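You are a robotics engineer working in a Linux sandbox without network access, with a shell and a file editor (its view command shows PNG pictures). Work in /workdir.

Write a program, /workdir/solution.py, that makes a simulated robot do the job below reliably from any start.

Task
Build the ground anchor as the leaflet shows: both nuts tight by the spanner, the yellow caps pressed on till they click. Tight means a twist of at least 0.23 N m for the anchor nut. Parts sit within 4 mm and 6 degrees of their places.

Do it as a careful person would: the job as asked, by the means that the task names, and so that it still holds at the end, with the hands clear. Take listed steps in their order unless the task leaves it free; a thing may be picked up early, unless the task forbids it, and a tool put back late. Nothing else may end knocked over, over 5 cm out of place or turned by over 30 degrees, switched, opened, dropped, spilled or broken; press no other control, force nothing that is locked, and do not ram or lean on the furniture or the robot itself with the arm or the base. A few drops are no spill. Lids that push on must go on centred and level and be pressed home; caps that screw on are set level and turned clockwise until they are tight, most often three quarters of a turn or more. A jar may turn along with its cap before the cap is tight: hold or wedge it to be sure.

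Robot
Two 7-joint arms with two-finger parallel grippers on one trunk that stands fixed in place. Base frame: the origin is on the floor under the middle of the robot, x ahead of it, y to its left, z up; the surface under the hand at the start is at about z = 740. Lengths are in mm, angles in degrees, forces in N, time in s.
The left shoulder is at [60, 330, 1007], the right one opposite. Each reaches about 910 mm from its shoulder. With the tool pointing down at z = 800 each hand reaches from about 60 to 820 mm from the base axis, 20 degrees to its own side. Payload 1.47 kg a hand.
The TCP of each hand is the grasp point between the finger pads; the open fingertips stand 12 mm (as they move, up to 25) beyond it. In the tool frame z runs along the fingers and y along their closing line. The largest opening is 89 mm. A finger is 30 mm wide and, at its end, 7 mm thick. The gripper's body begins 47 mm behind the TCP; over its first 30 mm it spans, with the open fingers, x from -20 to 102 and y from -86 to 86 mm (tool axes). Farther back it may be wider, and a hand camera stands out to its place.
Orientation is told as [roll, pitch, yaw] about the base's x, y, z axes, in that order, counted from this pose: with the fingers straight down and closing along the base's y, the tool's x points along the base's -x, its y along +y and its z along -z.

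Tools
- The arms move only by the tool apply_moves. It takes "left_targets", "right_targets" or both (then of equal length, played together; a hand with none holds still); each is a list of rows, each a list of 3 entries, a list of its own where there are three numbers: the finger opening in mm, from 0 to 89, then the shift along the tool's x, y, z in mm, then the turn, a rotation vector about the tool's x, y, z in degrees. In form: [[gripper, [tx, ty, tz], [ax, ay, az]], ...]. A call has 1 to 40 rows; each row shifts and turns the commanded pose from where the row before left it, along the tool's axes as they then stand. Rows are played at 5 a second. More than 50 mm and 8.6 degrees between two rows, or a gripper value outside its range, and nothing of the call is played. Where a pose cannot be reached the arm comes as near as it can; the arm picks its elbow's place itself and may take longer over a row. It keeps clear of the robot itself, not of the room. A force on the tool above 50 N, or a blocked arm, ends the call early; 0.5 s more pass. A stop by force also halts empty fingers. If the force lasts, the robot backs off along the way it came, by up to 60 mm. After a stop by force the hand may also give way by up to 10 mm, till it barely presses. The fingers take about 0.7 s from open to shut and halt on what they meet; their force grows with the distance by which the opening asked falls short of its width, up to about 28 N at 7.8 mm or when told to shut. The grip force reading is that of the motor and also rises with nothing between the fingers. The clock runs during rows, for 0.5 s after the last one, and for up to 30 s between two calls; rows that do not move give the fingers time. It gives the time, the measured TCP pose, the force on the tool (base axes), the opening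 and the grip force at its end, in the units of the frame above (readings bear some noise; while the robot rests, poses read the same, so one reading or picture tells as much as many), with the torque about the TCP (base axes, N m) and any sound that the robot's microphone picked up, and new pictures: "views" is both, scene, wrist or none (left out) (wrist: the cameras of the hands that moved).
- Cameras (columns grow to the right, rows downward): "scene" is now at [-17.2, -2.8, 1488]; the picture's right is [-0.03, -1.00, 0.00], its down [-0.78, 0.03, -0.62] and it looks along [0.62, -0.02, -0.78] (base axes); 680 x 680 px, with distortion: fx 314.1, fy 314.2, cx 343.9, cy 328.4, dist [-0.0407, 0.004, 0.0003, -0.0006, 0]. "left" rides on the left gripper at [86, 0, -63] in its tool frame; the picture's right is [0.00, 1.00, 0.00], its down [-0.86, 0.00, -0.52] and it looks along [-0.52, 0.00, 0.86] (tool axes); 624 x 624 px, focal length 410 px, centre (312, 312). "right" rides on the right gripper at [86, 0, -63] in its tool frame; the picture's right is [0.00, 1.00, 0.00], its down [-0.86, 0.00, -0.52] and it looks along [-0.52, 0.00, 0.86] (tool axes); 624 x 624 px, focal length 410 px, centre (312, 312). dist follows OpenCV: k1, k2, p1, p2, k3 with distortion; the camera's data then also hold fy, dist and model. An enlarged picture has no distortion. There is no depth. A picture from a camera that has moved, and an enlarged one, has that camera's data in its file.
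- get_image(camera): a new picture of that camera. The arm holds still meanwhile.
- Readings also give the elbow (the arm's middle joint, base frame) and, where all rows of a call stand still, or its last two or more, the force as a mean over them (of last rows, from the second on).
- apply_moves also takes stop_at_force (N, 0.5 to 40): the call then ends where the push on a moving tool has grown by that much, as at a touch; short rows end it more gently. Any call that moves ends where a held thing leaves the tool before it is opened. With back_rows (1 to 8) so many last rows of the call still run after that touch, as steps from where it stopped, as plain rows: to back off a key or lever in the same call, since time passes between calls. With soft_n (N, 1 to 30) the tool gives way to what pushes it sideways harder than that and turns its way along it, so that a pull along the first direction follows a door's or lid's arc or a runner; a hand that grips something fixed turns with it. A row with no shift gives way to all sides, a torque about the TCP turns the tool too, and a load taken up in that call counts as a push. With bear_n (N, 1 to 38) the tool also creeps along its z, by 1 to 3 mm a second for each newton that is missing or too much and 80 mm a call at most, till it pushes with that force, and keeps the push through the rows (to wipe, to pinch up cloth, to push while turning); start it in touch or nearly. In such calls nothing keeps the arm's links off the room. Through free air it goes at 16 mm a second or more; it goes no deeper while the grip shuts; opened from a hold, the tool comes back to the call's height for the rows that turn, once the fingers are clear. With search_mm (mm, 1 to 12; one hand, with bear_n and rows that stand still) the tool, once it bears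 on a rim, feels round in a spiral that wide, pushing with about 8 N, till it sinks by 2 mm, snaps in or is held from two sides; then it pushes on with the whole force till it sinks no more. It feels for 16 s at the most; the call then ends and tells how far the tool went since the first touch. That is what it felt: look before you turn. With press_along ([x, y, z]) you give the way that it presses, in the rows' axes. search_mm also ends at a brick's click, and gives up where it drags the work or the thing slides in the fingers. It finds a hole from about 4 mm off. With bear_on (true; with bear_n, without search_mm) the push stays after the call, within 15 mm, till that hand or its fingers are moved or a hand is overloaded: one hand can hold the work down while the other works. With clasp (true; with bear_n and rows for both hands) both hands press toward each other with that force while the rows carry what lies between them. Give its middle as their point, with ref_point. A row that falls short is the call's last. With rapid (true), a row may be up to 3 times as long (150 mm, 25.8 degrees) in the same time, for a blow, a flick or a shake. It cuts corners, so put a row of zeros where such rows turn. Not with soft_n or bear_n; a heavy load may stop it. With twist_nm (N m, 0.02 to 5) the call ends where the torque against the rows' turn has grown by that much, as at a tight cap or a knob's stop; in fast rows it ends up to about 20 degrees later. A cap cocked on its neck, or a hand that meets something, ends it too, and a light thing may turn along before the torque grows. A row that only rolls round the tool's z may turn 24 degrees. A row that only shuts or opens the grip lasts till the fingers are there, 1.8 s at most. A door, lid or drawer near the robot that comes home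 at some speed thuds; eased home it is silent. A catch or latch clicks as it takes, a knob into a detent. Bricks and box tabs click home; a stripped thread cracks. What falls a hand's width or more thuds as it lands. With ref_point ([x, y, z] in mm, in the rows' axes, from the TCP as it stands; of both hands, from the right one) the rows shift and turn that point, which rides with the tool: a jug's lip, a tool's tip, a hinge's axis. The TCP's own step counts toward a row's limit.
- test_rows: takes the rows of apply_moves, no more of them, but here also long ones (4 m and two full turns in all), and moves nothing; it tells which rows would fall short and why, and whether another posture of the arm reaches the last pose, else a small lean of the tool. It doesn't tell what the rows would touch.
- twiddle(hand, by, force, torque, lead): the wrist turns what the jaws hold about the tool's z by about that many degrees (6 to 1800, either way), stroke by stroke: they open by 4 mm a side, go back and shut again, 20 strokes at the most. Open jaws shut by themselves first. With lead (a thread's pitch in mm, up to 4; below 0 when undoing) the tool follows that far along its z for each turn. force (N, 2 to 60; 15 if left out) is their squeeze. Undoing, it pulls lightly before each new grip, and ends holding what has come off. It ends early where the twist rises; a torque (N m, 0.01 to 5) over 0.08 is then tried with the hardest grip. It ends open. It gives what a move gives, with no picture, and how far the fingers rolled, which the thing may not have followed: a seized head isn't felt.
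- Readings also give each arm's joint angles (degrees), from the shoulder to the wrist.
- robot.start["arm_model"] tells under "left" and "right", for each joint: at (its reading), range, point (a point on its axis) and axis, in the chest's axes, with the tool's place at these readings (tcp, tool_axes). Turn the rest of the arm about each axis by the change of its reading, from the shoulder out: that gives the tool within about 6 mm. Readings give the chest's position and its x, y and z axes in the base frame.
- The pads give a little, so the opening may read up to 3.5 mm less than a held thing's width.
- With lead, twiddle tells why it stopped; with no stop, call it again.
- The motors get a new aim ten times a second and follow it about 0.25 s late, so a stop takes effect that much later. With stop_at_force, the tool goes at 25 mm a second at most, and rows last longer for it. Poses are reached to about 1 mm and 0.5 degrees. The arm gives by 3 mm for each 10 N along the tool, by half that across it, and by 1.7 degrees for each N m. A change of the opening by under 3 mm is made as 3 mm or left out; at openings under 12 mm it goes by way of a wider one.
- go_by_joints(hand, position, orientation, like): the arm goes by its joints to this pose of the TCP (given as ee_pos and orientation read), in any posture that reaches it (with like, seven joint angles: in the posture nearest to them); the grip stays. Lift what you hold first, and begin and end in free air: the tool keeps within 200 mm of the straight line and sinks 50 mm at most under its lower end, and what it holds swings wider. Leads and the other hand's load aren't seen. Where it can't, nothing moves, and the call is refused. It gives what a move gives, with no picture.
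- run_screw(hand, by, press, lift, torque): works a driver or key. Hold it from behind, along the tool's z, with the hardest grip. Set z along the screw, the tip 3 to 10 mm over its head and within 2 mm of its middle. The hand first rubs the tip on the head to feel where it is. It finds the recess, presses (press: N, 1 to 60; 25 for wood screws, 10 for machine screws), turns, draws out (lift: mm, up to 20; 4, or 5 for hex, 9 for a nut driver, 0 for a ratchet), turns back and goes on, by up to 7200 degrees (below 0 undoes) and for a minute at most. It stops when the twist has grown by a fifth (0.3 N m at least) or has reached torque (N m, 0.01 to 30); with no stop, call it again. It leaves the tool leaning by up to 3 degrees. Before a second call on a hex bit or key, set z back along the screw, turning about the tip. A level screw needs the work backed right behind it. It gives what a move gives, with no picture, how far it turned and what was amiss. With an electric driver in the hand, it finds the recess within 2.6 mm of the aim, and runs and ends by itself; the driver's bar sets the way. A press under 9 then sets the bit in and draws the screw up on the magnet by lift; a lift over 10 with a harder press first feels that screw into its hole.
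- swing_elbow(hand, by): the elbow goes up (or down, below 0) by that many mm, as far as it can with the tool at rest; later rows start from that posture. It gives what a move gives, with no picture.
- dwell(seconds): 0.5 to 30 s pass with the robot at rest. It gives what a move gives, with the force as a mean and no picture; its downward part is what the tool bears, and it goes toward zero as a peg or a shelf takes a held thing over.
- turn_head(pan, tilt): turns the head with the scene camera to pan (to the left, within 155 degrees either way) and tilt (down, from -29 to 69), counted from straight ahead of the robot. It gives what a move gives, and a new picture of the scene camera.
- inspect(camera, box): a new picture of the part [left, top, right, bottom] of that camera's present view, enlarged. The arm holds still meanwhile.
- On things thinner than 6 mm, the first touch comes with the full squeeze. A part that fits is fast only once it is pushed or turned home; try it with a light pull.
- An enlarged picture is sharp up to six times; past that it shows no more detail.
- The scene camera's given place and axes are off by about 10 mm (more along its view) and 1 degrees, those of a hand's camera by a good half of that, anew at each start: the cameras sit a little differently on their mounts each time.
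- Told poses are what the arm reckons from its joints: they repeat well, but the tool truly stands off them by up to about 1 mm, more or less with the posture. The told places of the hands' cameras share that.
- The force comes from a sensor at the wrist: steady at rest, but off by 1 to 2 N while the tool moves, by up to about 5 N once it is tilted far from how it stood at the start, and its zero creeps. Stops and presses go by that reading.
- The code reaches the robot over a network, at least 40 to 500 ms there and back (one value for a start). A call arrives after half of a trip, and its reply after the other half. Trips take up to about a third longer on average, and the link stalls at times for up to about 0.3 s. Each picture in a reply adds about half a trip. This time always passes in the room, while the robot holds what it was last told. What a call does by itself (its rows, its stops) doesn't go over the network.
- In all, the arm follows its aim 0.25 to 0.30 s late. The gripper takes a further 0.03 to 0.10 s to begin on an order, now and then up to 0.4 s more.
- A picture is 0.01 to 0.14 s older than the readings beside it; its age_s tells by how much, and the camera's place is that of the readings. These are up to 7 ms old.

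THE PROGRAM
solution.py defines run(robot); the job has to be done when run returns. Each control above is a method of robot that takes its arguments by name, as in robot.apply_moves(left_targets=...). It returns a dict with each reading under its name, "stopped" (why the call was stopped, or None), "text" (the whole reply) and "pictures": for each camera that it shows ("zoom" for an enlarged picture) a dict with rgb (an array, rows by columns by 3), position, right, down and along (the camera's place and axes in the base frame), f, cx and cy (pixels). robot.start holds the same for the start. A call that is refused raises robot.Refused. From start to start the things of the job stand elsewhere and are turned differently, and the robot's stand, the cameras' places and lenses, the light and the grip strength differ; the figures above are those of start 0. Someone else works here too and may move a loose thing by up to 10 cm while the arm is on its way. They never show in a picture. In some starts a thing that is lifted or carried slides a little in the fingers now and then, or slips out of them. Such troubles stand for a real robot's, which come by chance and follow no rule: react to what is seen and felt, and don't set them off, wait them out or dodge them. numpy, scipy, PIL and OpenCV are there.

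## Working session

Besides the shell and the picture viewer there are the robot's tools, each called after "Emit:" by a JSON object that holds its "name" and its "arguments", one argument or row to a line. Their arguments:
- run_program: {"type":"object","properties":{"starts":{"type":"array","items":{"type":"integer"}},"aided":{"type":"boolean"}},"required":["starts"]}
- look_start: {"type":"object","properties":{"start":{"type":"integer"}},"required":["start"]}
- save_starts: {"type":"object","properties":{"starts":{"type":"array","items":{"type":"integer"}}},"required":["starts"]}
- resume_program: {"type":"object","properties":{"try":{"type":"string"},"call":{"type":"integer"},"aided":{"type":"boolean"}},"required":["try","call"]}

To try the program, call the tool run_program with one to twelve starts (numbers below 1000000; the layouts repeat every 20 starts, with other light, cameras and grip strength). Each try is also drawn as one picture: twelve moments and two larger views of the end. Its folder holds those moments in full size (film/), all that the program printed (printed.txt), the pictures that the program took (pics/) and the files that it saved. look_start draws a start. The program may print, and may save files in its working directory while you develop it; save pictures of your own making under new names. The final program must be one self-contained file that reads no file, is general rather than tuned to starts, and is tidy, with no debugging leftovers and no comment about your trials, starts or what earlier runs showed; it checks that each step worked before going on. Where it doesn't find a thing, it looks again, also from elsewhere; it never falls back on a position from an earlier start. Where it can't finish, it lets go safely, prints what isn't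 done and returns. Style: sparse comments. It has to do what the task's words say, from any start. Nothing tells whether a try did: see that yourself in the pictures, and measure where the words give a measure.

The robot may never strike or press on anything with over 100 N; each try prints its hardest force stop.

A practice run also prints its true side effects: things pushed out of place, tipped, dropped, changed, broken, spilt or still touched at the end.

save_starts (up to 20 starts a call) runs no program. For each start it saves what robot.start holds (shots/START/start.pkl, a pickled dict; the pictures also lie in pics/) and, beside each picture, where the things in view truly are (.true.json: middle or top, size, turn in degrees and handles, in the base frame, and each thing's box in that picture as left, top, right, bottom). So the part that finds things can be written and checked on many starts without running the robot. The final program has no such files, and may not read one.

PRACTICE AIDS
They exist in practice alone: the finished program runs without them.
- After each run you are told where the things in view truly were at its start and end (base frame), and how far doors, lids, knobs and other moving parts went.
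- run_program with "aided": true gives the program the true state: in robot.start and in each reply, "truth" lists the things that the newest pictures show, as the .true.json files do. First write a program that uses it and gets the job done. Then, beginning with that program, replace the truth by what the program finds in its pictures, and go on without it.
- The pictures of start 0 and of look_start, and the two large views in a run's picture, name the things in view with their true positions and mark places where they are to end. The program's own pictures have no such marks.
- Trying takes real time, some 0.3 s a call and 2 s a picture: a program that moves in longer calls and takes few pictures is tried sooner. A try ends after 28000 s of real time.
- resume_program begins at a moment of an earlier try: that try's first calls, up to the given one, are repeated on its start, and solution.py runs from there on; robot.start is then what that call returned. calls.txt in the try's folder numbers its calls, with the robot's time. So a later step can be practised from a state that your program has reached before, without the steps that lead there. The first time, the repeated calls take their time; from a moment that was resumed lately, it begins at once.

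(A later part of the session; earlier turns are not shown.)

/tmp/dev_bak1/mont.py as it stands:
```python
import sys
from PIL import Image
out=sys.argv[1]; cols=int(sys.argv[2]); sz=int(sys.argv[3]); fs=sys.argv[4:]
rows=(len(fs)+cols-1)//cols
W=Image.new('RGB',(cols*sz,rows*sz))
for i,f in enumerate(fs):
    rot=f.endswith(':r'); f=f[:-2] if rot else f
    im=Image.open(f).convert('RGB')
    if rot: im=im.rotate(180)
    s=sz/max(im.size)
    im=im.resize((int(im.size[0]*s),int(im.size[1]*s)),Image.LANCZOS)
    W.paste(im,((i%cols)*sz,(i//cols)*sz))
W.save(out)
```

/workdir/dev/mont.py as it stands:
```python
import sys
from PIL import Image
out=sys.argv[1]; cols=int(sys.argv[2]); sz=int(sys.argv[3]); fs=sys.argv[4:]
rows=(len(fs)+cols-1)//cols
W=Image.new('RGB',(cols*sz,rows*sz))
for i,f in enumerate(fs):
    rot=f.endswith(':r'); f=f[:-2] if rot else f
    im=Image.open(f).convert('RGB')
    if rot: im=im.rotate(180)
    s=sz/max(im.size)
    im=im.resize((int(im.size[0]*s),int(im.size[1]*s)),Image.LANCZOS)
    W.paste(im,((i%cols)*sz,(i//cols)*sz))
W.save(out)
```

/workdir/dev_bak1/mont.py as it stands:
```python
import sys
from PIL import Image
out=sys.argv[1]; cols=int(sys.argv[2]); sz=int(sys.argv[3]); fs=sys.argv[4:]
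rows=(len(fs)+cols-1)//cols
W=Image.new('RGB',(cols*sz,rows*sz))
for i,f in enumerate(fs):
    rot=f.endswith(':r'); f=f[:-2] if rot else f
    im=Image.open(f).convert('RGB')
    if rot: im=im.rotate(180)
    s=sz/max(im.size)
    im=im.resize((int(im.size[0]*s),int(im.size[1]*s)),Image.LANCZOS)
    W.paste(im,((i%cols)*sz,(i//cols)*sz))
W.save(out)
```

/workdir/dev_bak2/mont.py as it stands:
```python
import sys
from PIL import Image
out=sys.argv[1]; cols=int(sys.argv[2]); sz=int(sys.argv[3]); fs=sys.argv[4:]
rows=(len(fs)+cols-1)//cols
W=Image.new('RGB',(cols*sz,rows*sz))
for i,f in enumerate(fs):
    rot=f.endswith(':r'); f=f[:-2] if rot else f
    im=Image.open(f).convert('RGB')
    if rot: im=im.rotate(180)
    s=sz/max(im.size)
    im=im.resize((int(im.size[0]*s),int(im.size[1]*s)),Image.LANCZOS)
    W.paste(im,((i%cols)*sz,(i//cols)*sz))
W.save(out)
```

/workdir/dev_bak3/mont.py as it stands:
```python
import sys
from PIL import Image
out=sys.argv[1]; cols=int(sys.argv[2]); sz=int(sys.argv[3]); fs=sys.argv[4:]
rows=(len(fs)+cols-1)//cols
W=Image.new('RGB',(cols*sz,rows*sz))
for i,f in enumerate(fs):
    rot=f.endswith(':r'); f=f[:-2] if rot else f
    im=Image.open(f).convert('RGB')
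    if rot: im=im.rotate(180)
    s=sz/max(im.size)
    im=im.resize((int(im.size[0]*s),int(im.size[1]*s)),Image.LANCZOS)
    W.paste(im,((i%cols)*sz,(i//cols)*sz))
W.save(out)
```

```bash
cd /workdir; for s in 20 21 22 24 28 32 35 36 39; do echo "== $s"; grep -E '^(!|the |END|freeing)' runs/026_start$s/log.txt | cut -c1-125 | head -32; done
```

```text
== 20
! plan [0, 6]
! dropped ring [ 30. 104.  88.]
the ring laid in its groove: a move was cut short
! HUNT v17 [40, 141, -27] 125 0.86 [40, 150, -32] t173
! HUNT v21 [40, 150, -32] 28 0.90 [40, 150, -32] t7
! MAKESHIFT ring [15.43 170.50 -29.64 | 6.6 0.1 y139.0] w 13.5 tool [71.03 132.32 -12.57 | 7.6 6.9 y-121.3] pitch -3 call 58
! HUNT v26 [-64, 244, -23] 28 0.89 [-66, 245, -36] t0
! dropped spanner [-69.   9.  89.]
the left nut tightened: a move was cut short
! HUNT v84 [-71, 8, -27] 125 0.82 [-92, -14, -11] t24 ; 0.54 [45, 61, 8] t110 ; 0.53 [35, 29, 60] t67
! HUNT v88 [-92, -14, -11] 28 0.84 [-92, -14, -11] t24
! MAKESHIFT spanner [-42.87 -60.66 13.83 | 0.6 -23.7 y-39.9] w 13.5 tool [-96.18 -16.66 11.96 | -1.3 -25.8 y139.7] pitch 3 ca
! HUNT v93 [-58, 202, -13] 28 0.82 [-57, 202, -39] t1
the left nut tightened: a move was cut short
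! HUNT v99 [-47, 91, -27] 125 0.78 [-34, 122, -40] t0 ; 0.62 [-59, -26, 10] t88 ; 0.60 [47, 90, 2] t110
! HUNT v103 [-34, 122, -39] 28 0.78 [-34, 122, -40] t2 ; 0.55 [-5, 103, 45] t82
the right nut tightened: the spanner is not seen in the fingers
! HUNT v119 [-59, -54, -27] 125 0.71 [-38, -52, 8] t19 ; 0.55 [30, -70, 21] t99 ; 0.54 [33, 51, 88] t74
! HUNT v123 [-38, -52, 8] 28 0.77 [-39, -52, 10] t17
! MAKESHIFT spanner [24.66 -26.81 34.22 | 9.2 -14.6 y22.9] w 13.5 tool [-30.46 -48.46 36.93 | 5.7 -6.5 y-156.9] pitch -9 call
! HUNT v128 [-60, 202, -13] 28 0.82 [-60, 202, -39] t1
END left 0 t 1325.0 real 1855 cpu 140
== 21
! plan [9, 6]
! dropped spanner [-38.  31.  89.]
the left nut tightened: a move was cut short
! HUNT v63 [-40, 29, -27] 125 0.79 [-88, 22, -9] t24 ; 0.61 [72, -20, 5] t113 ; 0.56 [28, -62, 17] t96
! HUNT v67 [-88, 22, -9] 28 0.84 [-88, 22, -9] t25
! MAKESHIFT spanner [-37.87 67.95 17.28 | -0.9 -24.5 y39.8] w 13.5 tool [-98.85 22.40 11.75 | -3.3 -21.8 y-140.7] pitch -4 ca
! HUNT v72 [-60, 202, -13] 28 0.84 [-61, 202, -38] t1
the left nut tightened: a move was cut short
! HUNT v78 [-59, 184, -27] 125 0.83 [-61, 202, -38] t1 ; 0.57 [-31, 78, 86] t102 ; 0.56 [27, 94, 9] t92
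! HUNT v82 [-61, 202, -38] 28 0.84 [-60, 201, -38] t1
! HUNT v87 [-60, 201, -27] 125 0.84 [-60, 201, -38] t1 ; 0.62 [-187, 66, 15] t90 ; 0.56 [45, 98, 52] t130
! HUNT v91 [-60, 201, -38] 28 0.83 [-61, 201, -39] t0
! dropped cap [-13. -94.  87.]
the left cap pressed on: a move was cut short
! HUNT v112 [-13, -94, -27] 125 0.85 [-29, -126, -35] t1 ; 0.83 [-46, -162, -35] t2 ; 0.53 [-29, -125, -24] t49
! HUNT v116 [-29, -126, -34] 28 0.88 [-46, -162, -35] t0 ; 0.88 [-29, -126, -35] t1 ; 0.54 [-29, -126, -19] t71
END left 0 t 1150.7 real 1687 cpu 116
== 22
! plan [1, 8]
! dropped clamp [12. 83. 88.]
the clamp put on: a move was cut short
! HUNT v22 [12, 83, -27] 125 0.83 [-6, 137, -35] t1 ; 0.54 [-6, 117, 0] t58 ; 0.51 [-9, 151, -4] t55
! HUNT v26 [-6, 137, -35] 28 0.90 [-6, 137, -35] t0 ; 0.53 [-6, 128, -2] t51
! HUNT v34 [-6, 137, -27] 125 0.83 [-6, 137, -35] t1 ; 0.54 [-8, 122, 2] t63
! HUNT v38 [-6, 137, -35] 28 0.90 [-6, 137, -35] t0 ; 0.54 [-9, 122, 2] t60
! dropped spanner [-104.  -26.   89.]
the spanner put back: a move was cut short
! HUNT v97 [-107, -25, -27] 125 0.82 [-100, -21, -14] t22 ; 0.62 [-221, -141, -11] t54 ; 0.61 [-223, 106, -15] t51
! HUNT v101 [-100, -21, -14] 28 0.85 [-100, -21, -14] t23
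! MAKESHIFT spanner [-58.67 -77.39 7.86 | -0.7 -22.5 y-50.3] w 13.5 tool [-110.36 -15.37 4.84 | -0.1 -22.0 y129.8] pitch -1 c
! HUNT v106 [-62, 202, -13] 28 0.84 [-62, 201, -38] t1
END left 0 t 1123.0 real 1646 cpu 97
== 24
! plan [1, 3]
! dropped clamp [ 25. -60.  80.]
the clamp put on: a move was cut short
! HUNT v22 [25, -59, -27] 125 0.79 [23, -59, 19] t33
! HUNT v26 [23, -59, 19] 28 0.88 [23, -59, 19] t33 ; 0.55 [14, -88, 29] t88
! MAKESHIFT clamp [31.05 -62.66 26.59 | 30.8 -11.0 y0.4] w 47.0 tool [19.13 -67.66 37.29 | 14.8 -11.1 y-91.1] pitch -16 call 
! HUNT v31 [-68, 204, -27] 28 0.89 [-67, 204, -35] t0 ; 0.55 [-63, 189, -1] t55
! HUNT v39 [-67, 204, -27] 125 0.81 [-67, 204, -35] t2 ; 0.51 [-63, 211, -5] t64
! HUNT v43 [-67, 204, -35] 28 0.89 [-67, 204, -35] t1 ; 0.53 [-63, 189, -2] t53
! dropped washer [ 30. -65.  89.]
the right washer put on: a move was cut short
! HUNT v74 [30, -64, -27] 125 0.85 [40, -118, -41] t3 ; 0.63 [34, 21, 21] t179 ; 0.59 [18, -36, 32] t84
! HUNT v78 [40, -118, -40] 28 0.84 [40, -118, -41] t2 ; 0.64 [18, -92, 4] t83 ; 0.60 [40, -92, 4] t83
! HUNT v83 [40, -118, -27] 125 0.86 [40, -118, -41] t178 ; 0.65 [29, -63, 15] t91 ; 0.63 [41, -63, 10] t90
! HUNT v87 [40, -118, -40] 28 0.85 [40, -118, -41] t2 ; 0.63 [12, -92, 6] t97 ; 0.60 [26, -92, 4] t82
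! HUNT v92 [40, -118, -27] 125 0.87 [40, -117, -40] t178 ; 0.64 [28, -63, 15] t91 ; 0.64 [17, -63, 15] t90
! HUNT v96 [40, -117, -40] 28 0.86 [40, -118, -41] t1 ; 0.65 [15, -92, 4] t97 ; 0.60 [31, -92, 4] t83
! HUNT v101 [40, -118, -27] 125 0.87 [40, -117, -40] t2 ; 0.65 [21, -63, 11] t91 ; 0.64 [-18, -63, 9] t91
! HUNT v105 [40, -117, -40] 28 0.86 [40, -118, -41] t2 ; 0.63 [8, -92, 5] t82 ; 0.61 [19, -92, 5] t82
! MAKESHIFT washer [39.79 -117.70 -38.70 | 0.0 0.0 y-176.1] w 26.0 tool [44.76 -126.21 -16.48 | -0.1 0.0 y120.2] pitch 0 call
! HUNT v110 [-102, -192, -37] 28 0.84 [-102, -192, -41] t1
END left 0 t 1328.1 real 1769 cpu 129
== 28
! plan [1, 8]
! dropped clamp [-9. 94. 88.]
the clamp put on: a move was cut short
! HUNT v22 [-9, 95, -27] 125 0.83 [-28, 126, -16] t32
! HUNT v26 [-28, 126, -16] 28 0.89 [-29, 127, -16] t32
! MAKESHIFT clamp [-20.42 124.50 -8.15 | -30.9 8.1 y-41.9] w 47.0 tool [-24.67 137.50 -2.16 | -30.7 7.4 y-131.7] pitch 1 call
! HUNT v31 [-74, 228, -27] 28 0.89 [-74, 228, -35] t0 ; 0.54 [-70, 213, -1] t55
! HUNT v39 [-74, 228, -27] 125 0.80 [-74, 228, -35] t0 ; 0.55 [-71, 226, -1] t56
! HUNT v43 [-74, 228, -35] 28 0.87 [-74, 228, -35] t1 ; 0.56 [-70, 213, -2] t54
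! dropped spanner [-85. -20.  89.]
the spanner put back: a move was cut short
! HUNT v102 [-89, -21, -27] 125 0.79 [-105, -48, -14] t161 ; 0.60 [-217, -88, -15] t128
! HUNT v106 [-105, -48, -14] 28 0.84 [-105, -47, -14] t160
! MAKESHIFT spanner [-52.04 -94.09 1.52 | -0.1 -19.6 y139.3] w 13.5 tool [-96.77 -62.64 7.88 | 31.3 20.4 y145.5] pitch 70 cal
! HUNT v111 [-60, 202, -13] 28 0.77 [-61, 249, -38] t6
! MAKESHIFT spanner [-61.87 321.43 -34.19 | 0.5 -5.9 y90.7] w 13.5 tool [-63.52 247.49 -15.72 | -0.1 -2.2 y90.7] pitch 1 call
! HUNT v116 [0, 182, -13] 28 0.85 [0, 183, -38] t1
! HUNT v121 [0, 183, -27] 125 0.81 [0, 183, -39] t2 ; 0.57 [21, 82, 75] t76 ; 0.55 [47, 94, 6] t93
! HUNT v125 [0, 183, -39] 28 0.83 [0, 183, -39] t1
! HUNT v130 [0, 183, -27] 125 0.84 [0, 183, -38] t1 ; 0.59 [20, 78, 85] t78 ; 0.56 [-32, 66, 10] t107
! HUNT v134 [0, 183, -38] 28 0.84 [0, 183, -38] t0
! HUNT v139 [0, 183, -27] 125 0.82 [0, 183, -38] t1 ; 0.57 [32, 65, 5] t103 ; 0.57 [6, 81, 95] t78
! HUNT v143 [0, 183, -38] 28 0.84 [0, 183, -38] t0
! MAKESHIFT spanner [-0.28 255.67 -34.74 | 0.0 0.0 y90.4] w 13.5 tool [-1.65 167.59 -16.45 | -0.1 -0.0 y90.4] pitch 0 call 43
! HUNT v148 [-84, 198, -13] 28 0.70 [-84, 199, -31] t6
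! MAKESHIFT spanner [-82.76 271.44 -34.95 | -5.7 0.4 y89.7] w 13.5 tool [-84.96 205.07 -10.22 | -4.4 0.5 y89.7] pitch -1 call
! HUNT v153 [-84, 199, -31] 28 0.84 [-84, 199, -38] t1
END left 0 t 1559.3 real 2110 cpu 205
== 32
! plan [9, 6]
! dropped spanner [-108.  -18.   88.]
the left nut tightened: a move was cut short
! HUNT v64 [-110, -17, -27] 125 0.77 [-118, -24, -34] t3 ; 0.66 [-233, 106, 2] t136 ; 0.56 [-224, 51, -25] t130
! HUNT v68 [-118, -24, -34] 28 0.83 [-117, -24, -32] t5
! MAKESHIFT spanner [-102.24 -94.84 -34.61 | 5.3 -0.4 y-77.6] w 13.5 tool [-114.89 -29.68 -11.07 | 5.4 0.0 y-77.6] pitch 0 ca
! HUNT v73 [-60, 202, -13] 28 0.71 [-59, 204, -37] t4
! MAKESHIFT spanner [-58.84 276.74 -35.97 | -1.9 -3.4 y90.6] w 13.5 tool [-61.05 206.89 -15.41 | -0.8 -2.7 y-89.4] pitch 1 ca
! HUNT v78 [12, 186, -13] 28 0.85 [9, 188, -34] t20
! MAKESHIFT spanner [10.55 115.14 -30.50 | 0.9 -20.3 y-87.3] w 13.5 tool [3.13 185.00 -11.77 | 0.8 -18.7 y-87.3] pitch 0 call
! HUNT v83 [-78, 200, -13] 28 0.83 [-78, 201, -39] t0
the left nut tightened: a move was cut short
! HUNT v89 [-62, 129, -27] 125 0.77 [-56, 153, -39] t176 ; 0.59 [44, 92, -1] t103 ; 0.57 [-39, 65, 13] t93
! HUNT v93 [-56, 153, -39] 28 0.82 [-56, 153, -40] t179
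! MAKESHIFT spanner [-15.86 213.91 -42.54 | 0.8 1.0 y-123.9] w 13.5 tool [-53.77 153.56 -16.37 | 0.2 0.2 y56.1] pitch 70 call
! HUNT v98 [-84, 228, -13] 28 0.51 [-92, 191, -40] t3
! HUNT v102 [44, 92, -1] 28 0.54 [18, 90, 1] t110 ; 0.53 [0, 68, 60] t70
! HUNT v106 [-39, 65, 13] 28 0.59 [-60, 39, 7] t92 ; 0.57 [-14, 90, 1] t68 ; 0.56 [-11, 66, 59] t68
! HUNT v110 [-72, 15, 24] 28 0.55 [-60, 42, 6] t86 ; 0.53 [-61, -27, 22] t86
! HUNT v115 [-100, 0, -27] 125 0.64 [-222, 131, 9] t137 ; 0.57 [21, -102, 17] t90 ; 0.57 [-229, 71, 2] t136
! HUNT v119 [-222, 131, 9] 28 0.57 [-224, 155, -36] t88 ; 0.52 [-249, 97, -19] t68
! HUNT v123 [21, -102, 17] 28 0.56 [38, -66, 6] t67 ; 0.53 [-20, -74, 25] t114
! HUNT v127 [-229, 71, 2] 28 0.54 [-226, 73, -38] t118 ; 0.51 [-263, 46, 6] t115
! HUNT v131 [-100, 0, -27] 125 0.64 [-226, 126, 4] t43 ; 0.59 [-229, 60, 2] t44 ; 0.59 [22, -59, 13] t87
! HUNT v135 [-226, 126, 4] 28 0.56 [-225, 133, -18] t88
! HUNT v139 [-229, 60, 2] 28 0.51 [-256, 84, -11] t65 ; 0.51 [-225, 36, -34] t96
! HUNT v143 [22, -59, 13] 28 0.56 [38, -65, 5] t70 ; 0.54 [-29, -68, 7] t80
! HUNT v147 [60, 0, -27] 125 0.64 [-22, 75, 18] t54 ; 0.62 [-32, -65, 12] t94 ; 0.60 [181, -66, -25] t111
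! HUNT v151 [-22, 75, 18] 28 0.58 [-33, 62, 9] t77
! HUNT v155 [-32, -65, 12] 28 0.58 [-42, -67, 1] t100 ; 0.51 [-34, -43, 59] t120
! HUNT v159 [181, -66, -25] 28 0.64 [178, -94, -38] t58 ; 0.60 [194, -29, -28] t64
! HUNT v163 [-100, 190, -27] 125 0.80 [-95, 161, -39] t179 ; 0.60 [-201, 66, 14] t108 ; 0.60 [-242, 261, -18] t42
== 35
! plan [1, 3]
! dropped clamp [ 20. -51.  89.]
the clamp put on: a move was cut short
! HUNT v24 [20, -50, -27] 125 0.77 [-9, -61, 14] t22 ; 0.53 [139, -170, -5] t90
! HUNT v28 [-9, -61, 14] 28 0.85 [-9, -61, 14] t22
! MAKESHIFT clamp [0.27 -60.54 21.50 | 21.7 -0.4 y18.8] w 47.0 tool [-8.70 -67.10 30.84 | 13.9 -2.3 y108.5] pitch 8 call 79
! HUNT v33 [-66, 204, -27] 28 0.90 [-66, 204, -35] t0 ; 0.56 [-63, 188, 1] t58 ; 0.54 [-64, 221, -2] t64
! HUNT v41 [-66, 204, -27] 125 0.80 [-66, 204, -36] t1 ; 0.54 [-64, 223, -3] t66 ; 0.54 [-81, 197, -6] t95
! HUNT v45 [-66, 204, -35] 28 0.89 [-66, 204, -36] t0 ; 0.56 [-69, 186, -1] t57 ; 0.53 [-67, 222, -6] t63
! HUNT v50 [-66, 204, -27] 125 0.83 [-36, 265, -35] t0 ; 0.55 [-40, 279, 1] t55 ; 0.52 [-37, 247, -4] t63
! HUNT v54 [-36, 265, -35] 28 0.88 [-36, 264, -35] t0 ; 0.53 [-34, 250, -7] t60
! dropped washer [ 30. -65.  89.]
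the right washer put on: a move was cut short
! HUNT v85 [30, -65, -27] 125 0.85 [46, -144, -41] t1 ; 0.65 [-71, 53, 3] t71 ; 0.62 [-74, 55, -6] t70
! HUNT v89 [46, -144, -40] 28 0.84 [46, -144, -41] t1
END left 0 t 1189.0 real 1679 cpu 103
== 36
! plan [1, 3]
! dropped clamp [10. 84. 88.]
the clamp put on: a move was cut short
! HUNT v22 [11, 84, -27] 125 0.83 [-15, 134, -36] t1 ; 0.52 [-13, 149, -6] t57
! HUNT v26 [-15, 134, -35] 28 0.87 [-15, 134, -35] t0 ; 0.55 [-30, 133, -7] t96
! HUNT v34 [-15, 134, -27] 125 0.82 [-15, 134, -35] t0 ; 0.57 [-30, 139, -2] t86
! HUNT v38 [-15, 134, -35] 28 0.85 [-15, 134, -35] t1 ; 0.54 [-30, 131, -7] t96 ; 0.52 [-7, 154, -9] t63
! HUNT v43 [-15, 134, -27] 125 0.81 [-15, 134, -36] t2 ; 0.56 [-30, 137, -3] t85
! HUNT v47 [-15, 134, -35] 28 0.85 [-15, 134, -35] t0 ; 0.53 [-12, 119, -2] t56 ; 0.53 [-14, 151, -4] t117
! HUNT v52 [-15, 134, -27] 125 0.81 [-15, 134, -36] t1 ; 0.56 [-30, 143, -5] t94
! HUNT v56 [-15, 134, -35] 28 0.84 [-15, 134, -35] t1 ; 0.56 [-29, 134, -7] t84
! dropped washer [ 20. -21.  71.]
the right washer put on: a move was cut short
! HUNT v87 [19, -21, -27] 125 0.84 [72, -148, -36] t20
! HUNT v91 [72, -148, -36] 28 0.88 [72, -148, -36] t24
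! MAKESHIFT washer [72.57 -147.70 -35.04 | -23.7 3.7 y-133.5] w 26.0 tool [73.13 -143.94 -13.89 | -10.9 1.6 y79.0] pitch -13 
! HUNT v96 [-112, -252, -37] 28 0.84 [-114, -250, -41] t1
END left 0 t 1190.9 real 1716 cpu 115
== 39
! plan [1, 8]
! dropped clamp [ 17. -29.  89.]
the clamp put on: a move was cut short
! HUNT v22 [17, -29, -27] 125 0.83 [8, 4, 25] t31
! HUNT v26 [8, 4, 25] 28 0.89 [8, 4, 25] t31
! MAKESHIFT clamp [12.36 -1.31 34.76 | 10.2 -28.9 y-24.6] w 47.0 tool [0.26 6.71 45.55 | -5.5 -21.5 y62.1] pitch 17 call 74
! HUNT v31 [-68, 204, -27] 28 0.90 [-68, 204, -35] t0 ; 0.56 [-64, 190, -1] t55
! HUNT v39 [-68, 204, -27] 125 0.85 [-69, 204, -35] t0 ; 0.54 [-68, 188, 1] t62
! HUNT v43 [-69, 204, -35] 28 0.89 [-68, 204, -35] t0 ; 0.53 [-64, 191, -2] t54
! dropped spanner [-111.  -28.   87.]
the spanner put back: a move was cut short
! HUNT v102 [-113, -26, -27] 125 0.82 [-105, -21, -17] t23 ; 0.62 [-224, 79, 14] t135 ; 0.56 [8, 88, -1] t56
! HUNT v106 [-105, -21, -17] 28 0.84 [-105, -20, -17] t22
! MAKESHIFT spanner [-74.70 -83.42 2.98 | -3.4 -21.9 y-61.1] w 13.5 tool [-111.64 -18.65 4.61 | -2.9 -21.0 y119.0] pitch -1 c
! HUNT v111 [-60, 202, -13] 28 0.82 [-60, 202, -38] t2
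END left 0 t 1194.4 real 1790 cpu 112
```

```bash
cd /workdir; awk '/HUNT v93/{f=1} f' runs/026_start20/log.txt | grep -v '^    v.*rivet' | sed -E 's/ E\[[^]]*\] J\[[^]]*\]//; s/ T\[[^]]*\]//' | cut -c1-190 | head -120
```

```text
! HUNT v93 [-58, 202, -13] 28 0.82 [-57, 202, -39] t1
  #284 t878.8 l apply p[354.9 268.6 800.1] o[0.0 0.0 89.7] F[-0.6 0.3 -1.2] w24.0/0.0
    v97 spanner [352.86 198.94 756.97 | -0.5 0.4 y-89.8] sup 0.80 col True tool [-69.69 1.68 -43.11 | 0.5 0.5 y-179.5]
    v97 spanner [352.85 198.85 757.11 | 0.2 0.6 y-90.3] sup 0.95 col True tool [-69.78 1.69 -42.97 | 0.6 -0.2 y-180.0]
  #286 t880.1 l apply p[355.5 269.2 788.6] o[0.5 -0.3 89.7] F[-0.4 0.6 -1.1] w24.0/0.1
  #287 t882.0 l apply p[355.7 268.9 776.5] o[0.5 -0.3 89.8] F[-0.4 1.3 -0.4] w24.0/0.1 stopped in row 5 (left hand): touch
  #288 t883.7 l apply p[355.6 268.8 776.5] o[0.5 -0.3 89.8] F[-0.2 0.6 -1.3] w14.4/27.0
  #289 t884.7 l apply p[355.4 269.2 789.9] o[0.5 -0.3 89.8] F[-0.3 0.5 -2.0] w14.4/27.4
  #290 t888.1 l apply p[366.9 162.0 881.3] o[0.1 -0.4 162.7] F[-0.3 0.7 -1.4] w3.5/0.1 stopped in row 14 (left hand): the held thing left the tool
the left nut tightened: a move was cut short
  #291 t889.6 l apply p[366.8 161.6 911.7] o[0.1 -0.3 162.7] F[-0.1 0.5 -1.4] w3.5/0.0
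STEP 6.2 the left nut tightened call 291 t 889.6 real 1149 cpu 77
  #292 t893.5 l apply p[412.4 20.8 943.4] o[0.0 0.0 90.2] F[-0.1 0.9 -1.3] w88.3/0.0
  #294 t900.0 l apply p[360.9 241.6 967.3] o[0.1 -0.1 -89.0] F[-0.3 0.4 -1.4] w88.3/0.1
  #295 t901.0 l go_by p[361.0 242.0 967.2] o[0.1 -0.1 -88.9] F[-0.6 0.9 -1.3] w88.3/0.0
  #297 t905.6 l apply p[434.6 123.2 967.7] o[-0.1 -0.1 150.8] F[-0.2 0.6 -1.3] w88.3/0.1
  #299 t910.3 l apply p[295.5 118.1 967.1] o[-0.1 0.2 30.8] F[-0.3 0.6 -1.1] w88.3/0.2
  #301 t913.5 l apply p[366.3 155.6 1026.6] o[-0.2 21.9 90.9] F[-0.3 0.3 -1.1] w88.3/0.1
! HUNT v99 [-47, 91, -27] 125 0.78 [-34, 122, -40] t0 ; 0.62 [-59, -26, 10] t88 ; 0.60 [47, 90, 2] t110
  #303 t930.1 l apply p[367.8 257.7 932.6] o[-0.1 -0.2 -83.6] F[-0.4 0.6 -1.0] w88.3/0.1
  #305 t934.8 l apply p[439.0 166.0 933.2] o[-0.1 -0.1 156.5] F[-0.4 0.4 -0.8] w88.3/0.0
  #307 t939.4 l apply p[324.2 151.0 932.7] o[-0.1 -0.3 36.3] F[-0.4 0.6 -1.2] w88.3/0.0
  #309 t942.7 l apply p[379.7 190.1 988.1] o[0.3 22.2 96.5] F[-0.4 0.7 -1.3] w88.3/0.0
! HUNT v103 [-34, 122, -39] 28 0.78 [-34, 122, -40] t2 ; 0.55 [-5, 103, 45] t82
  #311 t955.5 l apply p[379.2 192.9 799.8] o[-0.1 0.0 175.1] F[-0.4 0.6 -1.1] w23.7/0.1
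    v107 spanner [448.48 184.51 756.69 | -0.4 -0.5 y-4.2] sup 0.77 col True tool [-69.70 2.56 -43.16 | 0.5 0.5 y-179.3]
    v107 spanner [448.82 184.44 757.31 | -0.8 -0.8 y-5.0] sup 0.91 col True tool [-70.05 2.60 -42.54 | 0.9 0.8 y180.0]
  #313 t956.9 l apply p[378.7 192.6 786.9] o[0.7 0.8 175.1] F[-0.1 0.7 -1.2] w23.7/0.0
  #314 t958.6 l apply p[378.6 192.7 776.6] o[0.6 0.7 175.1] F[-1.3 0.8 0.6] w23.7/0.3 stopped in row 5 (left hand): touch
  #315 t960.3 l apply p[378.7 192.6 776.6] o[0.6 0.8 175.1] F[-0.8 0.7 0.1] w14.4/27.9
  #316 t961.3 l apply p[378.3 192.5 790.5] o[0.6 0.7 175.2] F[-0.3 0.4 -2.4] w14.4/27.7
  #317 t964.0 l apply p[372.6 99.7 860.3] o[0.1 0.0 -154.8] F[-0.4 0.4 -2.0] w14.4/28.0
    v108 nut [445.64 92.07 823.29 | -0.0 -0.0 y8.7] sup 0.92 col True tool [-62.88 37.89 -37.05 | -0.1 0.0 y163.6]
  SIGHT nut [0.60 0.37 0.22 | 0.0 0.0 y-0.0]
  #319 t965.5 l apply p[355.2 61.5 860.2] o[-0.2 0.0 -156.2] F[-0.4 0.8 -2.1] w14.4/27.5
    v109 spanner [420.33 88.21 840.19 | 0.2 -0.3 y24.2] sup 0.75 col True tool [-70.35 1.90 -20.08 | 0.2 0.3 y-179.6]
  #321 t966.8 l apply p[355.0 62.4 855.9] o[-0.2 0.0 -156.7] F[-0.3 0.7 -2.3] w14.4/27.9
  #322 t968.2 l apply p[354.0 62.4 844.2] o[-0.2 0.0 -156.7] F[-0.1 0.7 -2.1] w14.4/27.1
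    v110 spanner [419.32 88.57 824.19 | 0.3 -0.4 y24.0] sup 0.70 col True tool [-70.32 1.88 -20.09 | 0.2 0.4 y-179.2]
  #324 t969.9 l apply p[358.6 63.4 843.9] o[-0.3 -0.5 -157.1] F[-0.5 0.7 -2.1] w14.4/27.6
  #325 t973.0 l apply p[375.7 65.5 844.1] o[-0.3 -0.5 -157.1] F[-0.5 0.6 -2.2] w14.4/27.7
  #326 t974.2 l apply p[374.8 68.1 844.1] o[-0.3 -0.5 -159.3] F[-1.3 1.6 -1.5] w14.4/28.3
  #327 t975.5 l apply p[374.0 71.2 843.9] o[-0.2 -0.5 -161.7] F[-1.8 0.6 -1.6] w14.4/27.6
  #328 t976.7 l apply p[373.1 74.8 844.3] o[0.0 -0.6 -164.4] F[-1.3 1.1 -1.0] w14.4/28.0
  #329 t978.0 l apply p[372.7 77.6 844.1] o[0.1 -0.8 -166.8] F[0.4 0.4 -3.8] w14.4/27.5
  #330 t979.2 l apply p[372.0 80.8 844.1] o[0.0 -0.8 -169.4] F[0.6 0.7 -1.5] w14.4/28.5
  #331 t980.5 l apply p[371.6 84.1 844.2] o[-0.2 -0.8 -171.8] F[0.9 -0.7 -3.5] w14.4/28.0
  #332 t981.7 l apply p[371.4 87.3 844.3] o[-0.1 -0.7 -174.5] F[-2.3 -0.9 -1.5] w14.4/27.5
  #333 t983.0 l apply p[371.3 90.6 844.2] o[0.0 -0.8 -176.9] F[-1.9 -1.3 -0.8] w14.4/27.7
  #334 t984.2 l apply p[371.3 93.8 844.2] o[0.1 -0.8 -179.6] F[-1.2 -0.2 -1.5] w14.4/28.1
  #335 t985.5 l apply p[371.3 96.8 844.4] o[0.2 -0.9 178.3] F[0.8 -1.7 -3.9] w14.4/28.3
  #336 t986.7 l apply p[371.7 99.9 844.1] o[0.3 -0.7 175.7] F[-1.7 -1.2 -0.7] w14.4/27.7
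  #337 t988.0 l apply p[371.9 103.0 844.2] o[0.3 -0.7 173.4] F[-0.1 -2.7 -2.0] w14.4/27.7
  #338 t989.2 l apply p[371.9 102.9 844.1] o[0.0 -0.7 173.7] F[-0.6 -0.1 -1.2] w14.4/27.8
  #339 t990.4 l apply p[371.2 102.0 844.8] o[0.0 -0.8 174.4] F[-0.2 2.2 -2.3] w14.4/27.7
  #340 t991.7 l apply p[371.6 100.2 844.2] o[-0.2 -0.7 175.5] F[0.0 1.2 -2.0] w14.4/28.3
    v111 spanner [441.42 93.14 823.82 | 0.2 -0.0 y-4.2] sup 0.75 col True tool [-70.39 1.61 -19.56 | -0.0 0.7 y-179.7]
  #342 t994.2 l apply p[356.2 105.3 844.8] o[-0.2 -0.7 175.4] F[-0.2 0.6 -2.4] w14.4/27.6
  #343 t995.2 l apply p[356.1 105.2 860.5] o[-0.1 -0.7 175.5] F[-0.1 0.4 -2.2] w14.4/27.5
STEP 7.0 the right nut tightened call 343 t 995.2 real 1293 cpu 97
  #344 t997.7 l apply p[373.4 37.6 859.6] o[-0.1 -0.4 -140.8] F[-0.2 0.2 -1.8] w14.4/28.3
    v112 nut [445.34 47.93 823.00 | -0.0 -0.0 y5.6] sup 0.94 col True tool [-62.52 37.55 -36.11 | 0.2 0.3 y146.5]
  SIGHT nut [-0.33 -0.15 -0.29 | 0.0 0.0 y-0.0]
  #346 t999.4 l apply p[353.1 24.0 859.6] o[-0.1 -0.3 -159.8] F[-0.2 0.8 -2.0] w14.4/27.6
    v113 spanner [419.53 46.67 839.48 | 0.0 -0.2 y20.5] sup 0.86 col True tool [-70.28 1.68 -19.74 | 0.3 0.5 y-179.6]
  #348 t1000.7 l apply p[352.9 22.6 856.0] o[-0.1 -0.3 -159.8] F[-0.4 0.7 -2.0] w14.4/27.2
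  #349 t1002.4 l apply p[352.8 22.9 843.7] o[-0.2 -0.9 -159.8] F[-0.3 0.5 -2.1] w14.4/27.7
    v114 spanner [420.75 46.13 822.31 | -0.1 0.0 y20.5] sup 0.85 col True tool [-72.11 1.66 -20.30 | 0.4 0.8 y-179.6]
  SLID 1.91 [-72.11 1.66 -20.30 | 0.4 0.8 y-179.6]
  #351 t1004.1 l apply p[355.5 22.2 844.6] o[-0.7 -0.8 -159.8] F[-0.2 0.4 -1.9] w14.4/28.1
  #352 t1007.2 l apply p[373.0 24.1 845.1] o[-0.2 -0.8 -159.8] F[-0.6 0.5 -2.1] w14.4/28.0
  #353 t1012.8 l apply p[372.7 25.5 845.1] o[-0.2 -0.9 -160.3] F[-0.5 0.7 -0.7] w3.2/0.0 stopped in row 1 (left hand): the held thing left the tool
  #354 t1014.1 l apply p[373.0 24.1 845.2] o[-0.2 -0.9 -159.5] F[-0.4 0.6 -1.0] w3.2/0.1
  #355 t1015.3 l apply p[372.8 23.4 845.2] o[-0.3 -0.9 -158.5] F[-0.6 0.6 -0.6] w3.2/0.0
    v115 spanner [435.48 43.27 823.68 | -0.1 -0.1 y15.0] sup 0.35 col True tool [-65.91 4.49 -20.54 | 0.4 0.9 y173.6]
    v115 spanner [444.16 43.17 824.71 | -0.1 -0.0 y24.1] sup 0.24 col True tool [-73.94 7.75 -19.38 | 0.4 0.8 y-177.3]
  #357 t1018.1 l apply p[357.4 20.8 845.0] o[-0.3 -0.9 -158.5] F[-0.3 0.3 -0.8] w3.2/0.1
  #358 t1019.3 l apply p[357.5 20.6 861.0] o[-0.2 -0.8 -158.5] F[-0.5 0.8 -0.9] w3.2/0.1
  #359 t1021.1 l apply p[372.3 35.9 861.6] o[-0.4 -0.8 -139.9] F[-0.5 0.6 -0.9] w3.2/0.1
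    v116 nut [445.26 48.06 823.17 | -0.0 0.0 y8.5] sup 0.67 col True tool [-64.19 37.85 -37.36 | 0.4 0.7 y148.5]
  SIGHT nut [-0.08 0.13 0.17 | 0.0 0.0 y-0.0]
  #361 t1022.9 l apply p[352.6 17.7 860.9] o[-0.4 -0.7 -156.8] F[-0.2 0.6 -0.8] w3.2/0.0
    v117 spanner [426.28 46.56 839.68 | 0.1 -0.0 y18.9] sup 0.18 col True tool [-79.36 2.64 -20.19 | 0.4 0.8 y175.8]
    v117 spanner [414.60 41.48 839.68 | 0.1 0.0 y30.4] sup 0.17 col True tool [-66.62 2.71 -20.35 | 0.4 0.8 y-172.8]
the right nut tightened: the spanner is not seen in the fingers
  #363 t1024.6 l apply p[352.2 17.8 890.9] o[-0.4 -0.7 -156.7] F[-0.1 0.7 -0.7] w3.2/0.0
STEP 7.1 the right nut tightened call 363 t 1024.6 real 1441 cpu 106
  #364 t1029.5 l apply p[413.0 22.1 942.7] o[0.1 0.3 90.2] F[-0.2 0.3 -0.8] w89.0/0.1
  #366 t1035.7 l apply p[374.4 93.3 967.4] o[-0.1 -0.1 -107.0] F[-0.7 0.3 -0.7] w89.0/0.0
  #367 t1039.3 l go_by p[374.2 93.2 967.4] o[0.0 -0.1 -107.0] F[-0.3 0.3 -0.8] w89.0/0.0
  #369 t1044.0 l apply p[409.0 -41.4 967.7] o[-0.1 -0.2 133.2] F[-0.4 0.4 -0.6] w89.0/0.0
  #371 t1048.7 l apply p[275.0 -3.9 967.1] o[0.0 0.0 12.9] F[-0.4 0.5 -0.7] w89.0/0.1
  #373 t1051.9 l apply p[352.8 10.1 1026.8] o[0.2 22.0 73.0] F[-0.5 0.5 -1.1] w89.0/0.1
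! HUNT v119 [-59, -54, -27] 125 0.71 [-38, -52, 8] t19 ; 0.55 [30, -70, 21] t99 ; 0.54 [33, 51, 88] t74
  #375 t1069.9 l apply p[388.9 82.9 979.9] o[0.0 0.0 -104.8] F[-0.6 0.4 -0.7] w89.0/0.0
  #377 t1074.6 l apply p[421.7 -27.7 980.8] o[0.1 -0.2 135.2] F[-0.5 0.6 -1.0] w89.0/0.1
  #379 t1079.3 l apply p[309.4 -0.8 980.7] o[-0.3 -0.1 15.1] F[-0.4 0.5 -0.7] w89.0/0.0
  #381 t1082.5 l apply p[374.3 15.7 1035.5] o[-0.1 22.0 74.8] F[-0.6 0.4 -1.1] w89.0/0.0
! HUNT v123 [-38, -52, 8] 28 0.77 [-39, -52, 10] t17
! MAKESHIFT spanner [24.66 -26.81 34.22 | 9.2 -14.6 y22.9] w 13.5 tool [-30.46 -48.46 36.93 | 5.7 -6.5 y-156.9] pitch -9 call 382
  #383 t1097.3 l apply p[383.2 266.8 1026.7] o[0.0 21.8 90.1] F[-0.6 0.2 -0.7] w89.0/0.0
  #385 t1102.6 l apply p[374.3 15.1 894.4] o[-2.7 8.0 -157.2] F[-0.5 0.2 -0.9] w24.0/0.0
  #386 t1106.7 l apply p[380.6 21.1 829.8] o[-2.6 8.4 -157.2] F[-0.2 0.3 -0.3] w24.0/0.0
  #387 t1108.5 l apply p[380.3 21.5 829.8] o[-2.6 8.4 -157.2] F[-0.9 0.8 -0.8] w14.7/27.7
  #388 t1110.2 l apply p[380.4 21.4 850.1] o[-2.6 8.4 -157.2] F[-0.6 0.1 -2.0] w14.7/27.9
  #389 t1113.2 l apply p[380.8 21.1 940.1] o[-2.6 8.4 -157.2] F[-0.6 0.2 -1.9] w14.7/28.1
  #390 t1117.5 l apply p[352.3 256.3 918.3] o[0.2 -8.9 90.2] F[-0.7 0.2 -2.0] w14.7/27.7
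  #391 t1119.1 l apply p[351.7 256.0 808.4] o[0.1 -8.9 90.2] F[-0.6 0.3 -2.0] w14.7/28.3
  #392 t1122.2 l apply p[352.7 255.5 778.5] o[0.2 -8.9 90.2] F[-0.7 0.6 -1.3] w14.7/27.6 stopped in row 12 (left hand): touch
  #393 t1123.9 l apply p[352.8 255.4 778.5] o[0.2 -8.9 90.2] F[-0.3 0.2 -1.0] w28.8/0.0
  #394 t1125.3 l apply p[352.8 250.6 807.9] o[0.1 -8.9 90.2] F[-0.2 0.3 -1.2] w28.8/0.0
  #395 t1132.2 l apply p[327.9 334.5 960.0] o[0.1 0.0 -71.2] F[-0.8 0.5 -1.1] w89.0/0.1
  #396 t1133.1 l go_by p[327.8 334.5 959.8] o[0.1 0.0 -71.2] F[-0.5 0.6 -1.3] w89.0/0.1
  #398 t1137.7 l apply p[416.9 260.3 959.2] o[-0.1 -0.1 168.9] F[-0.6 0.5 -1.1] w89.0/0.1
  #400 t1142.4 l apply p[308.2 221.3 959.2] o[-0.1 -0.1 48.6] F[-0.2 0.3 -1.4] w89.0/0.1
  #402 t1145.7 l apply p[353.3 270.8 1014.9] o[-0.3 22.0 108.7] F[-0.4 0.3 -1.2] w89.0/0.0
! HUNT v128 [-60, 202, -13] 28 0.82 [-60, 202, -39] t1
  #404 t1157.2 l apply p[352.1 269.3 800.2] o[0.2 -0.1 90.0] F[-0.5 0.3 -1.2] w23.7/0.0
    v132 spanner [350.77 199.21 757.48 | -0.4 0.4 y-89.4] sup 0.73 col True tool [-70.24 1.18 -42.49 | 0.2 0.6 y-179.4]
    v132 spanner [350.75 199.23 757.61 | 0.1 0.4 y-89.9] sup 0.94 col True tool [-70.22 1.21 -42.36 | 0.2 0.0 y-179.9]
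```

```bash
cd /workdir; python3 dev/mont.py /tmp/m.png 3 520 runs/026_start32/v072.png runs/026_start32/v077.png runs/026_start28/v115.png runs/026_start24/v109.png runs/026_start36/v095.png runs/026_start20/v025.png
```

```text
(no output)
```

View /tmp/m.png

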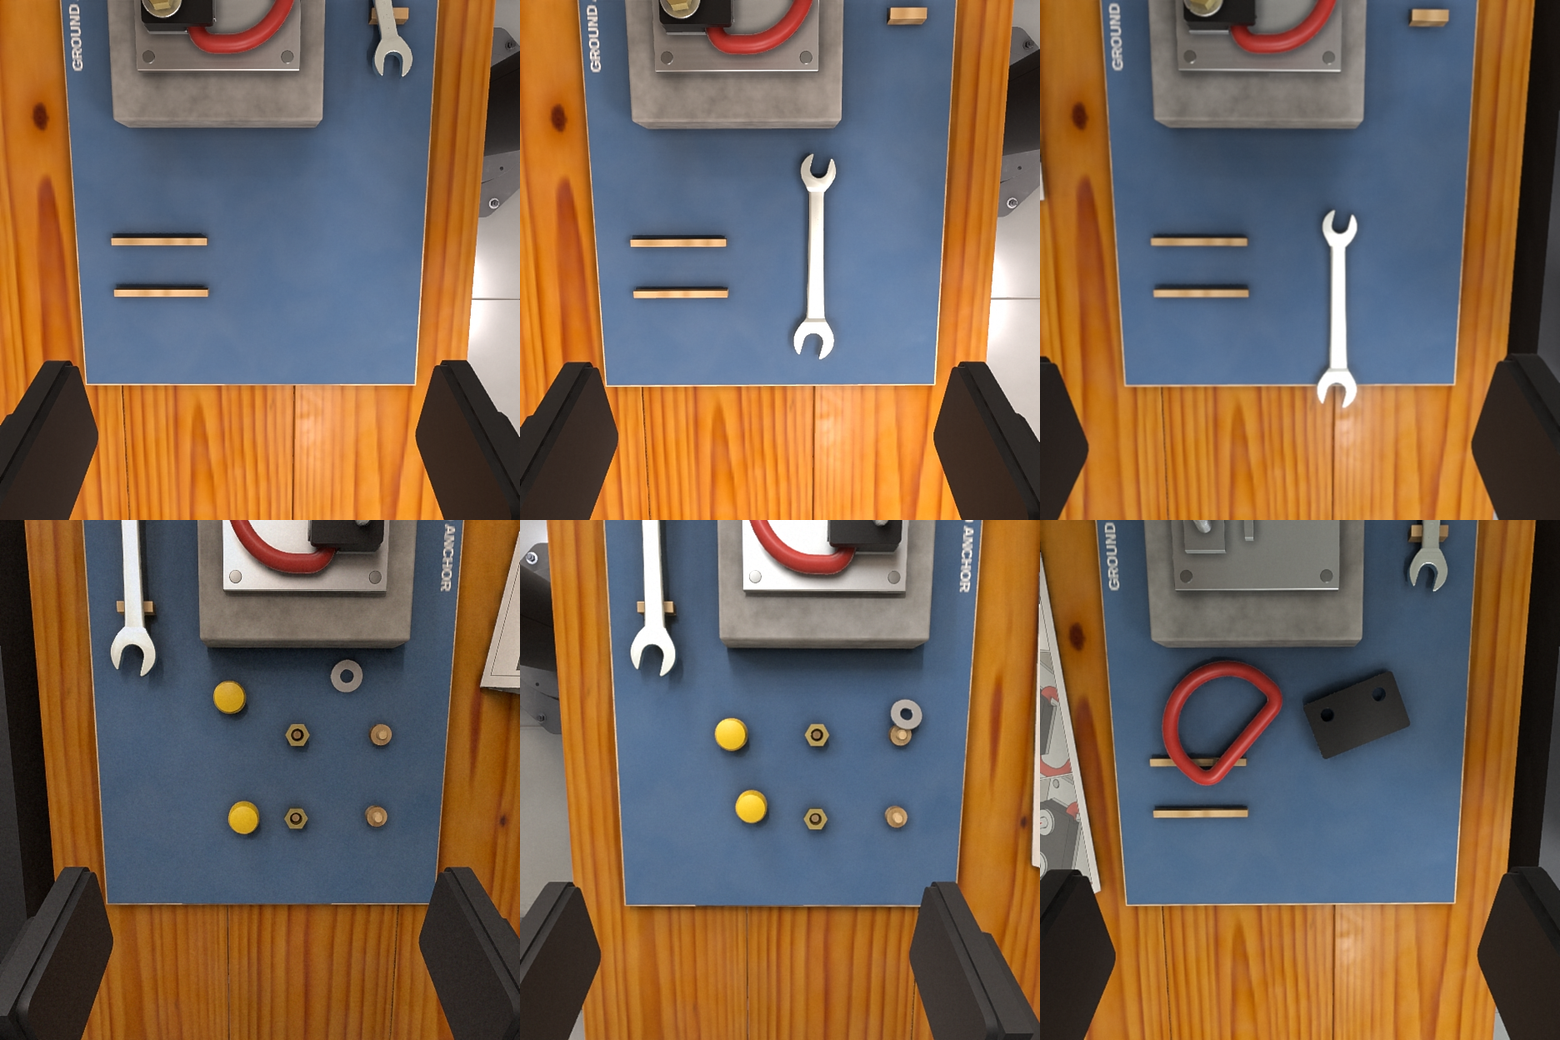

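```bash
cd /workdir; grep -E '^    v(82|91|100) ' runs/026_start24/log.txt | cut -c1-120; grep -E '^    v(4[0-9]|5[0-9]|6[0-2]) clamp' runs/026_start35/log.txt runs/026_start36/log.txt | cut -c1-130; grep -A6 -E 'HUNT v(116|125)' runs/026_start28/log.txt | sed -E 's/ E\[[^]]*\] J\[[^]]*\]//; s/ T\[[^]]*\]//' | cut -c1-170;  python3 dev/mont.py /tmp/m.png 3 500 runs/026_start24/o082.jpg runs/026_start24/o091.jpg runs/026_start36/o042.jpg runs/026_start36/o051.jpg runs/026_start35/o049.jpg runs/026_start25/o113.jpg
```

```text
    v82 washer [449.51 -48.23 752.84 | 0.3 0.1 y55.0] sup 0.38 col True tool [0.05 -0.17 -45.56 | 0.0 0.3 y149.8]
    v82 washer [452.45 -41.31 752.34 | -0.1 0.1 y55.0] sup 0.06 col True tool [-7.10 2.17 -46.05 | 0.1 -0.1 y149.8]
    v91 washer [449.53 -48.26 752.80 | 0.2 0.1 y158.4] sup 0.38 col True tool [0.36 0.05 -45.70 | 0.1 0.2 y-105.2]
    v91 washer [457.29 -45.47 752.79 | 0.1 -0.0 y158.4] sup 0.09 col True tool [-3.27 7.45 -45.68 | 0.2 0.1 y-105.2]
    v100 washer [449.71 -48.04 752.95 | 0.3 -0.0 y-118.2] sup 0.38 col True tool [0.25 -0.07 -46.35 | 0.1 -0.0 y-30.0]
    v100 washer [450.19 -40.74 752.27 | 0.0 0.1 y-118.2] sup 0.06 col True tool [-7.03 0.64 -47.06 | -0.0 -0.2 y-30.0]
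runs/026_start35/log.txt:    v40 clamp [540.52 -81.79 814.63 | 1.1 -0.9 y3.2] sup 0.23 col False tool [18.85 1.44 -104.21 | -0.5 1
runs/026_start35/log.txt:    v49 clamp [461.34 121.07 765.66 | -0.0 0.0 y-4.4] sup 0.06 col False tool [-2.27 -17.51 -42.27 | -0.2
runs/026_start35/log.txt:    v58 clamp [483.93 183.93 764.69 | 0.1 -0.0 y-2.5] sup 0.98 col True tool [0.02 -10.14 -42.98 | -0.1 -
runs/026_start35/log.txt:    v60 clamp [543.60 -20.84 856.72 | -0.0 0.1 y0.4] sup 0.84 col True tool [0.15 -9.35 -16.81 | 0.3 0.2 
runs/026_start35/log.txt:    v61 clamp [544.07 -79.97 843.86 | -0.1 -0.0 y0.0] sup 0.84 col True tool [0.24 -9.36 -16.85 | 0.0 0.2
runs/026_start35/log.txt:    v62 clamp [544.38 -79.90 811.80 | 0.1 0.0 y0.1] sup 0.81 col True tool [19.23 -6.49 -106.86 | 0.1 0.1
runs/026_start36/log.txt:    v42 clamp [505.07 104.40 765.04 | -0.0 0.1 y1.4] sup 0.78 col False tool [0.20 -9.91 -42.42 | -0.1 0.
runs/026_start36/log.txt:    v51 clamp [505.06 104.39 764.85 | 0.0 0.1 y1.4] sup 0.79 col False tool [0.27 -9.71 -42.80 | -0.2 0.0
runs/026_start36/log.txt:    v60 clamp [504.93 104.31 764.83 | 0.0 0.0 y1.4] sup 0.74 col True tool [0.01 -9.56 -42.54 | -0.1 0.3 
runs/026_start36/log.txt:    v62 clamp [545.72 29.66 855.89 | 0.2 -0.1 y0.1] sup 0.90 col True tool [0.42 -9.19 -17.22 | -0.0 -0.4
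! HUNT v116 [0, 182, -13] 28 0.85 [0, 183, -38] t1
  #374 t1076.4 l apply p[410.0 205.9 800.8] o[-0.1 0.1 -89.6] F[-0.8 -0.1 -0.1] w23.2/0.1
    v120 spanner [411.73 276.09 757.90 | 0.5 -0.4 y91.0] sup 0.71 col True tool [-70.16 2.31 -42.93 | 0.5 0.5 y-179.4]
    v120 spanner [411.45 276.13 759.48 | 0.6 -0.7 y90.4] sup 0.84 col True tool [-70.21 2.03 -41.35 | 0.8 0.5 y180.0]
  #376 t1078.1 l apply p[410.0 205.2 789.6] o[0.8 0.6 -89.6] F[-0.8 -0.2 0.3] w23.2/0.0
  #377 t1079.8 l apply p[410.3 206.1 784.5] o[0.9 0.6 -89.6] F[-1.7 0.5 2.3] w23.2/0.1 stopped in row 4 (left hand): touch
  #378 t1081.5 l apply p[409.7 206.4 814.5] o[0.8 0.6 -89.6] F[-0.8 -0.5 0.6] w23.2/0.0
--
! HUNT v125 [0, 183, -39] 28 0.83 [0, 183, -39] t1
  #395 t1145.0 l apply p[410.2 205.9 800.4] o[0.0 0.2 -89.6] F[-0.8 -0.2 0.2] w24.0/0.0
    v129 spanner [411.72 276.07 757.82 | 0.4 -0.3 y91.1] sup 0.71 col True tool [-70.02 2.02 -42.80 | 0.4 0.3 y-179.3]
    v129 spanner [411.55 276.07 758.66 | 0.4 -0.8 y90.5] sup 0.87 col True tool [-70.03 1.86 -41.95 | 0.8 0.2 y-179.9]
  #397 t1146.8 l apply p[410.0 206.0 788.9] o[0.8 0.3 -89.6] F[-1.0 0.0 0.1] w24.0/0.0
  #398 t1148.3 l apply p[410.1 205.6 784.2] o[0.9 0.3 -89.6] F[-1.4 -0.7 2.5] w24.0/0.0 stopped in row 4 (left hand): touch
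  #399 t1150.4 l apply p[409.6 206.0 813.7] o[0.8 0.3 -89.6] F[-0.9 -0.3 0.0] w24.0/0.1
```

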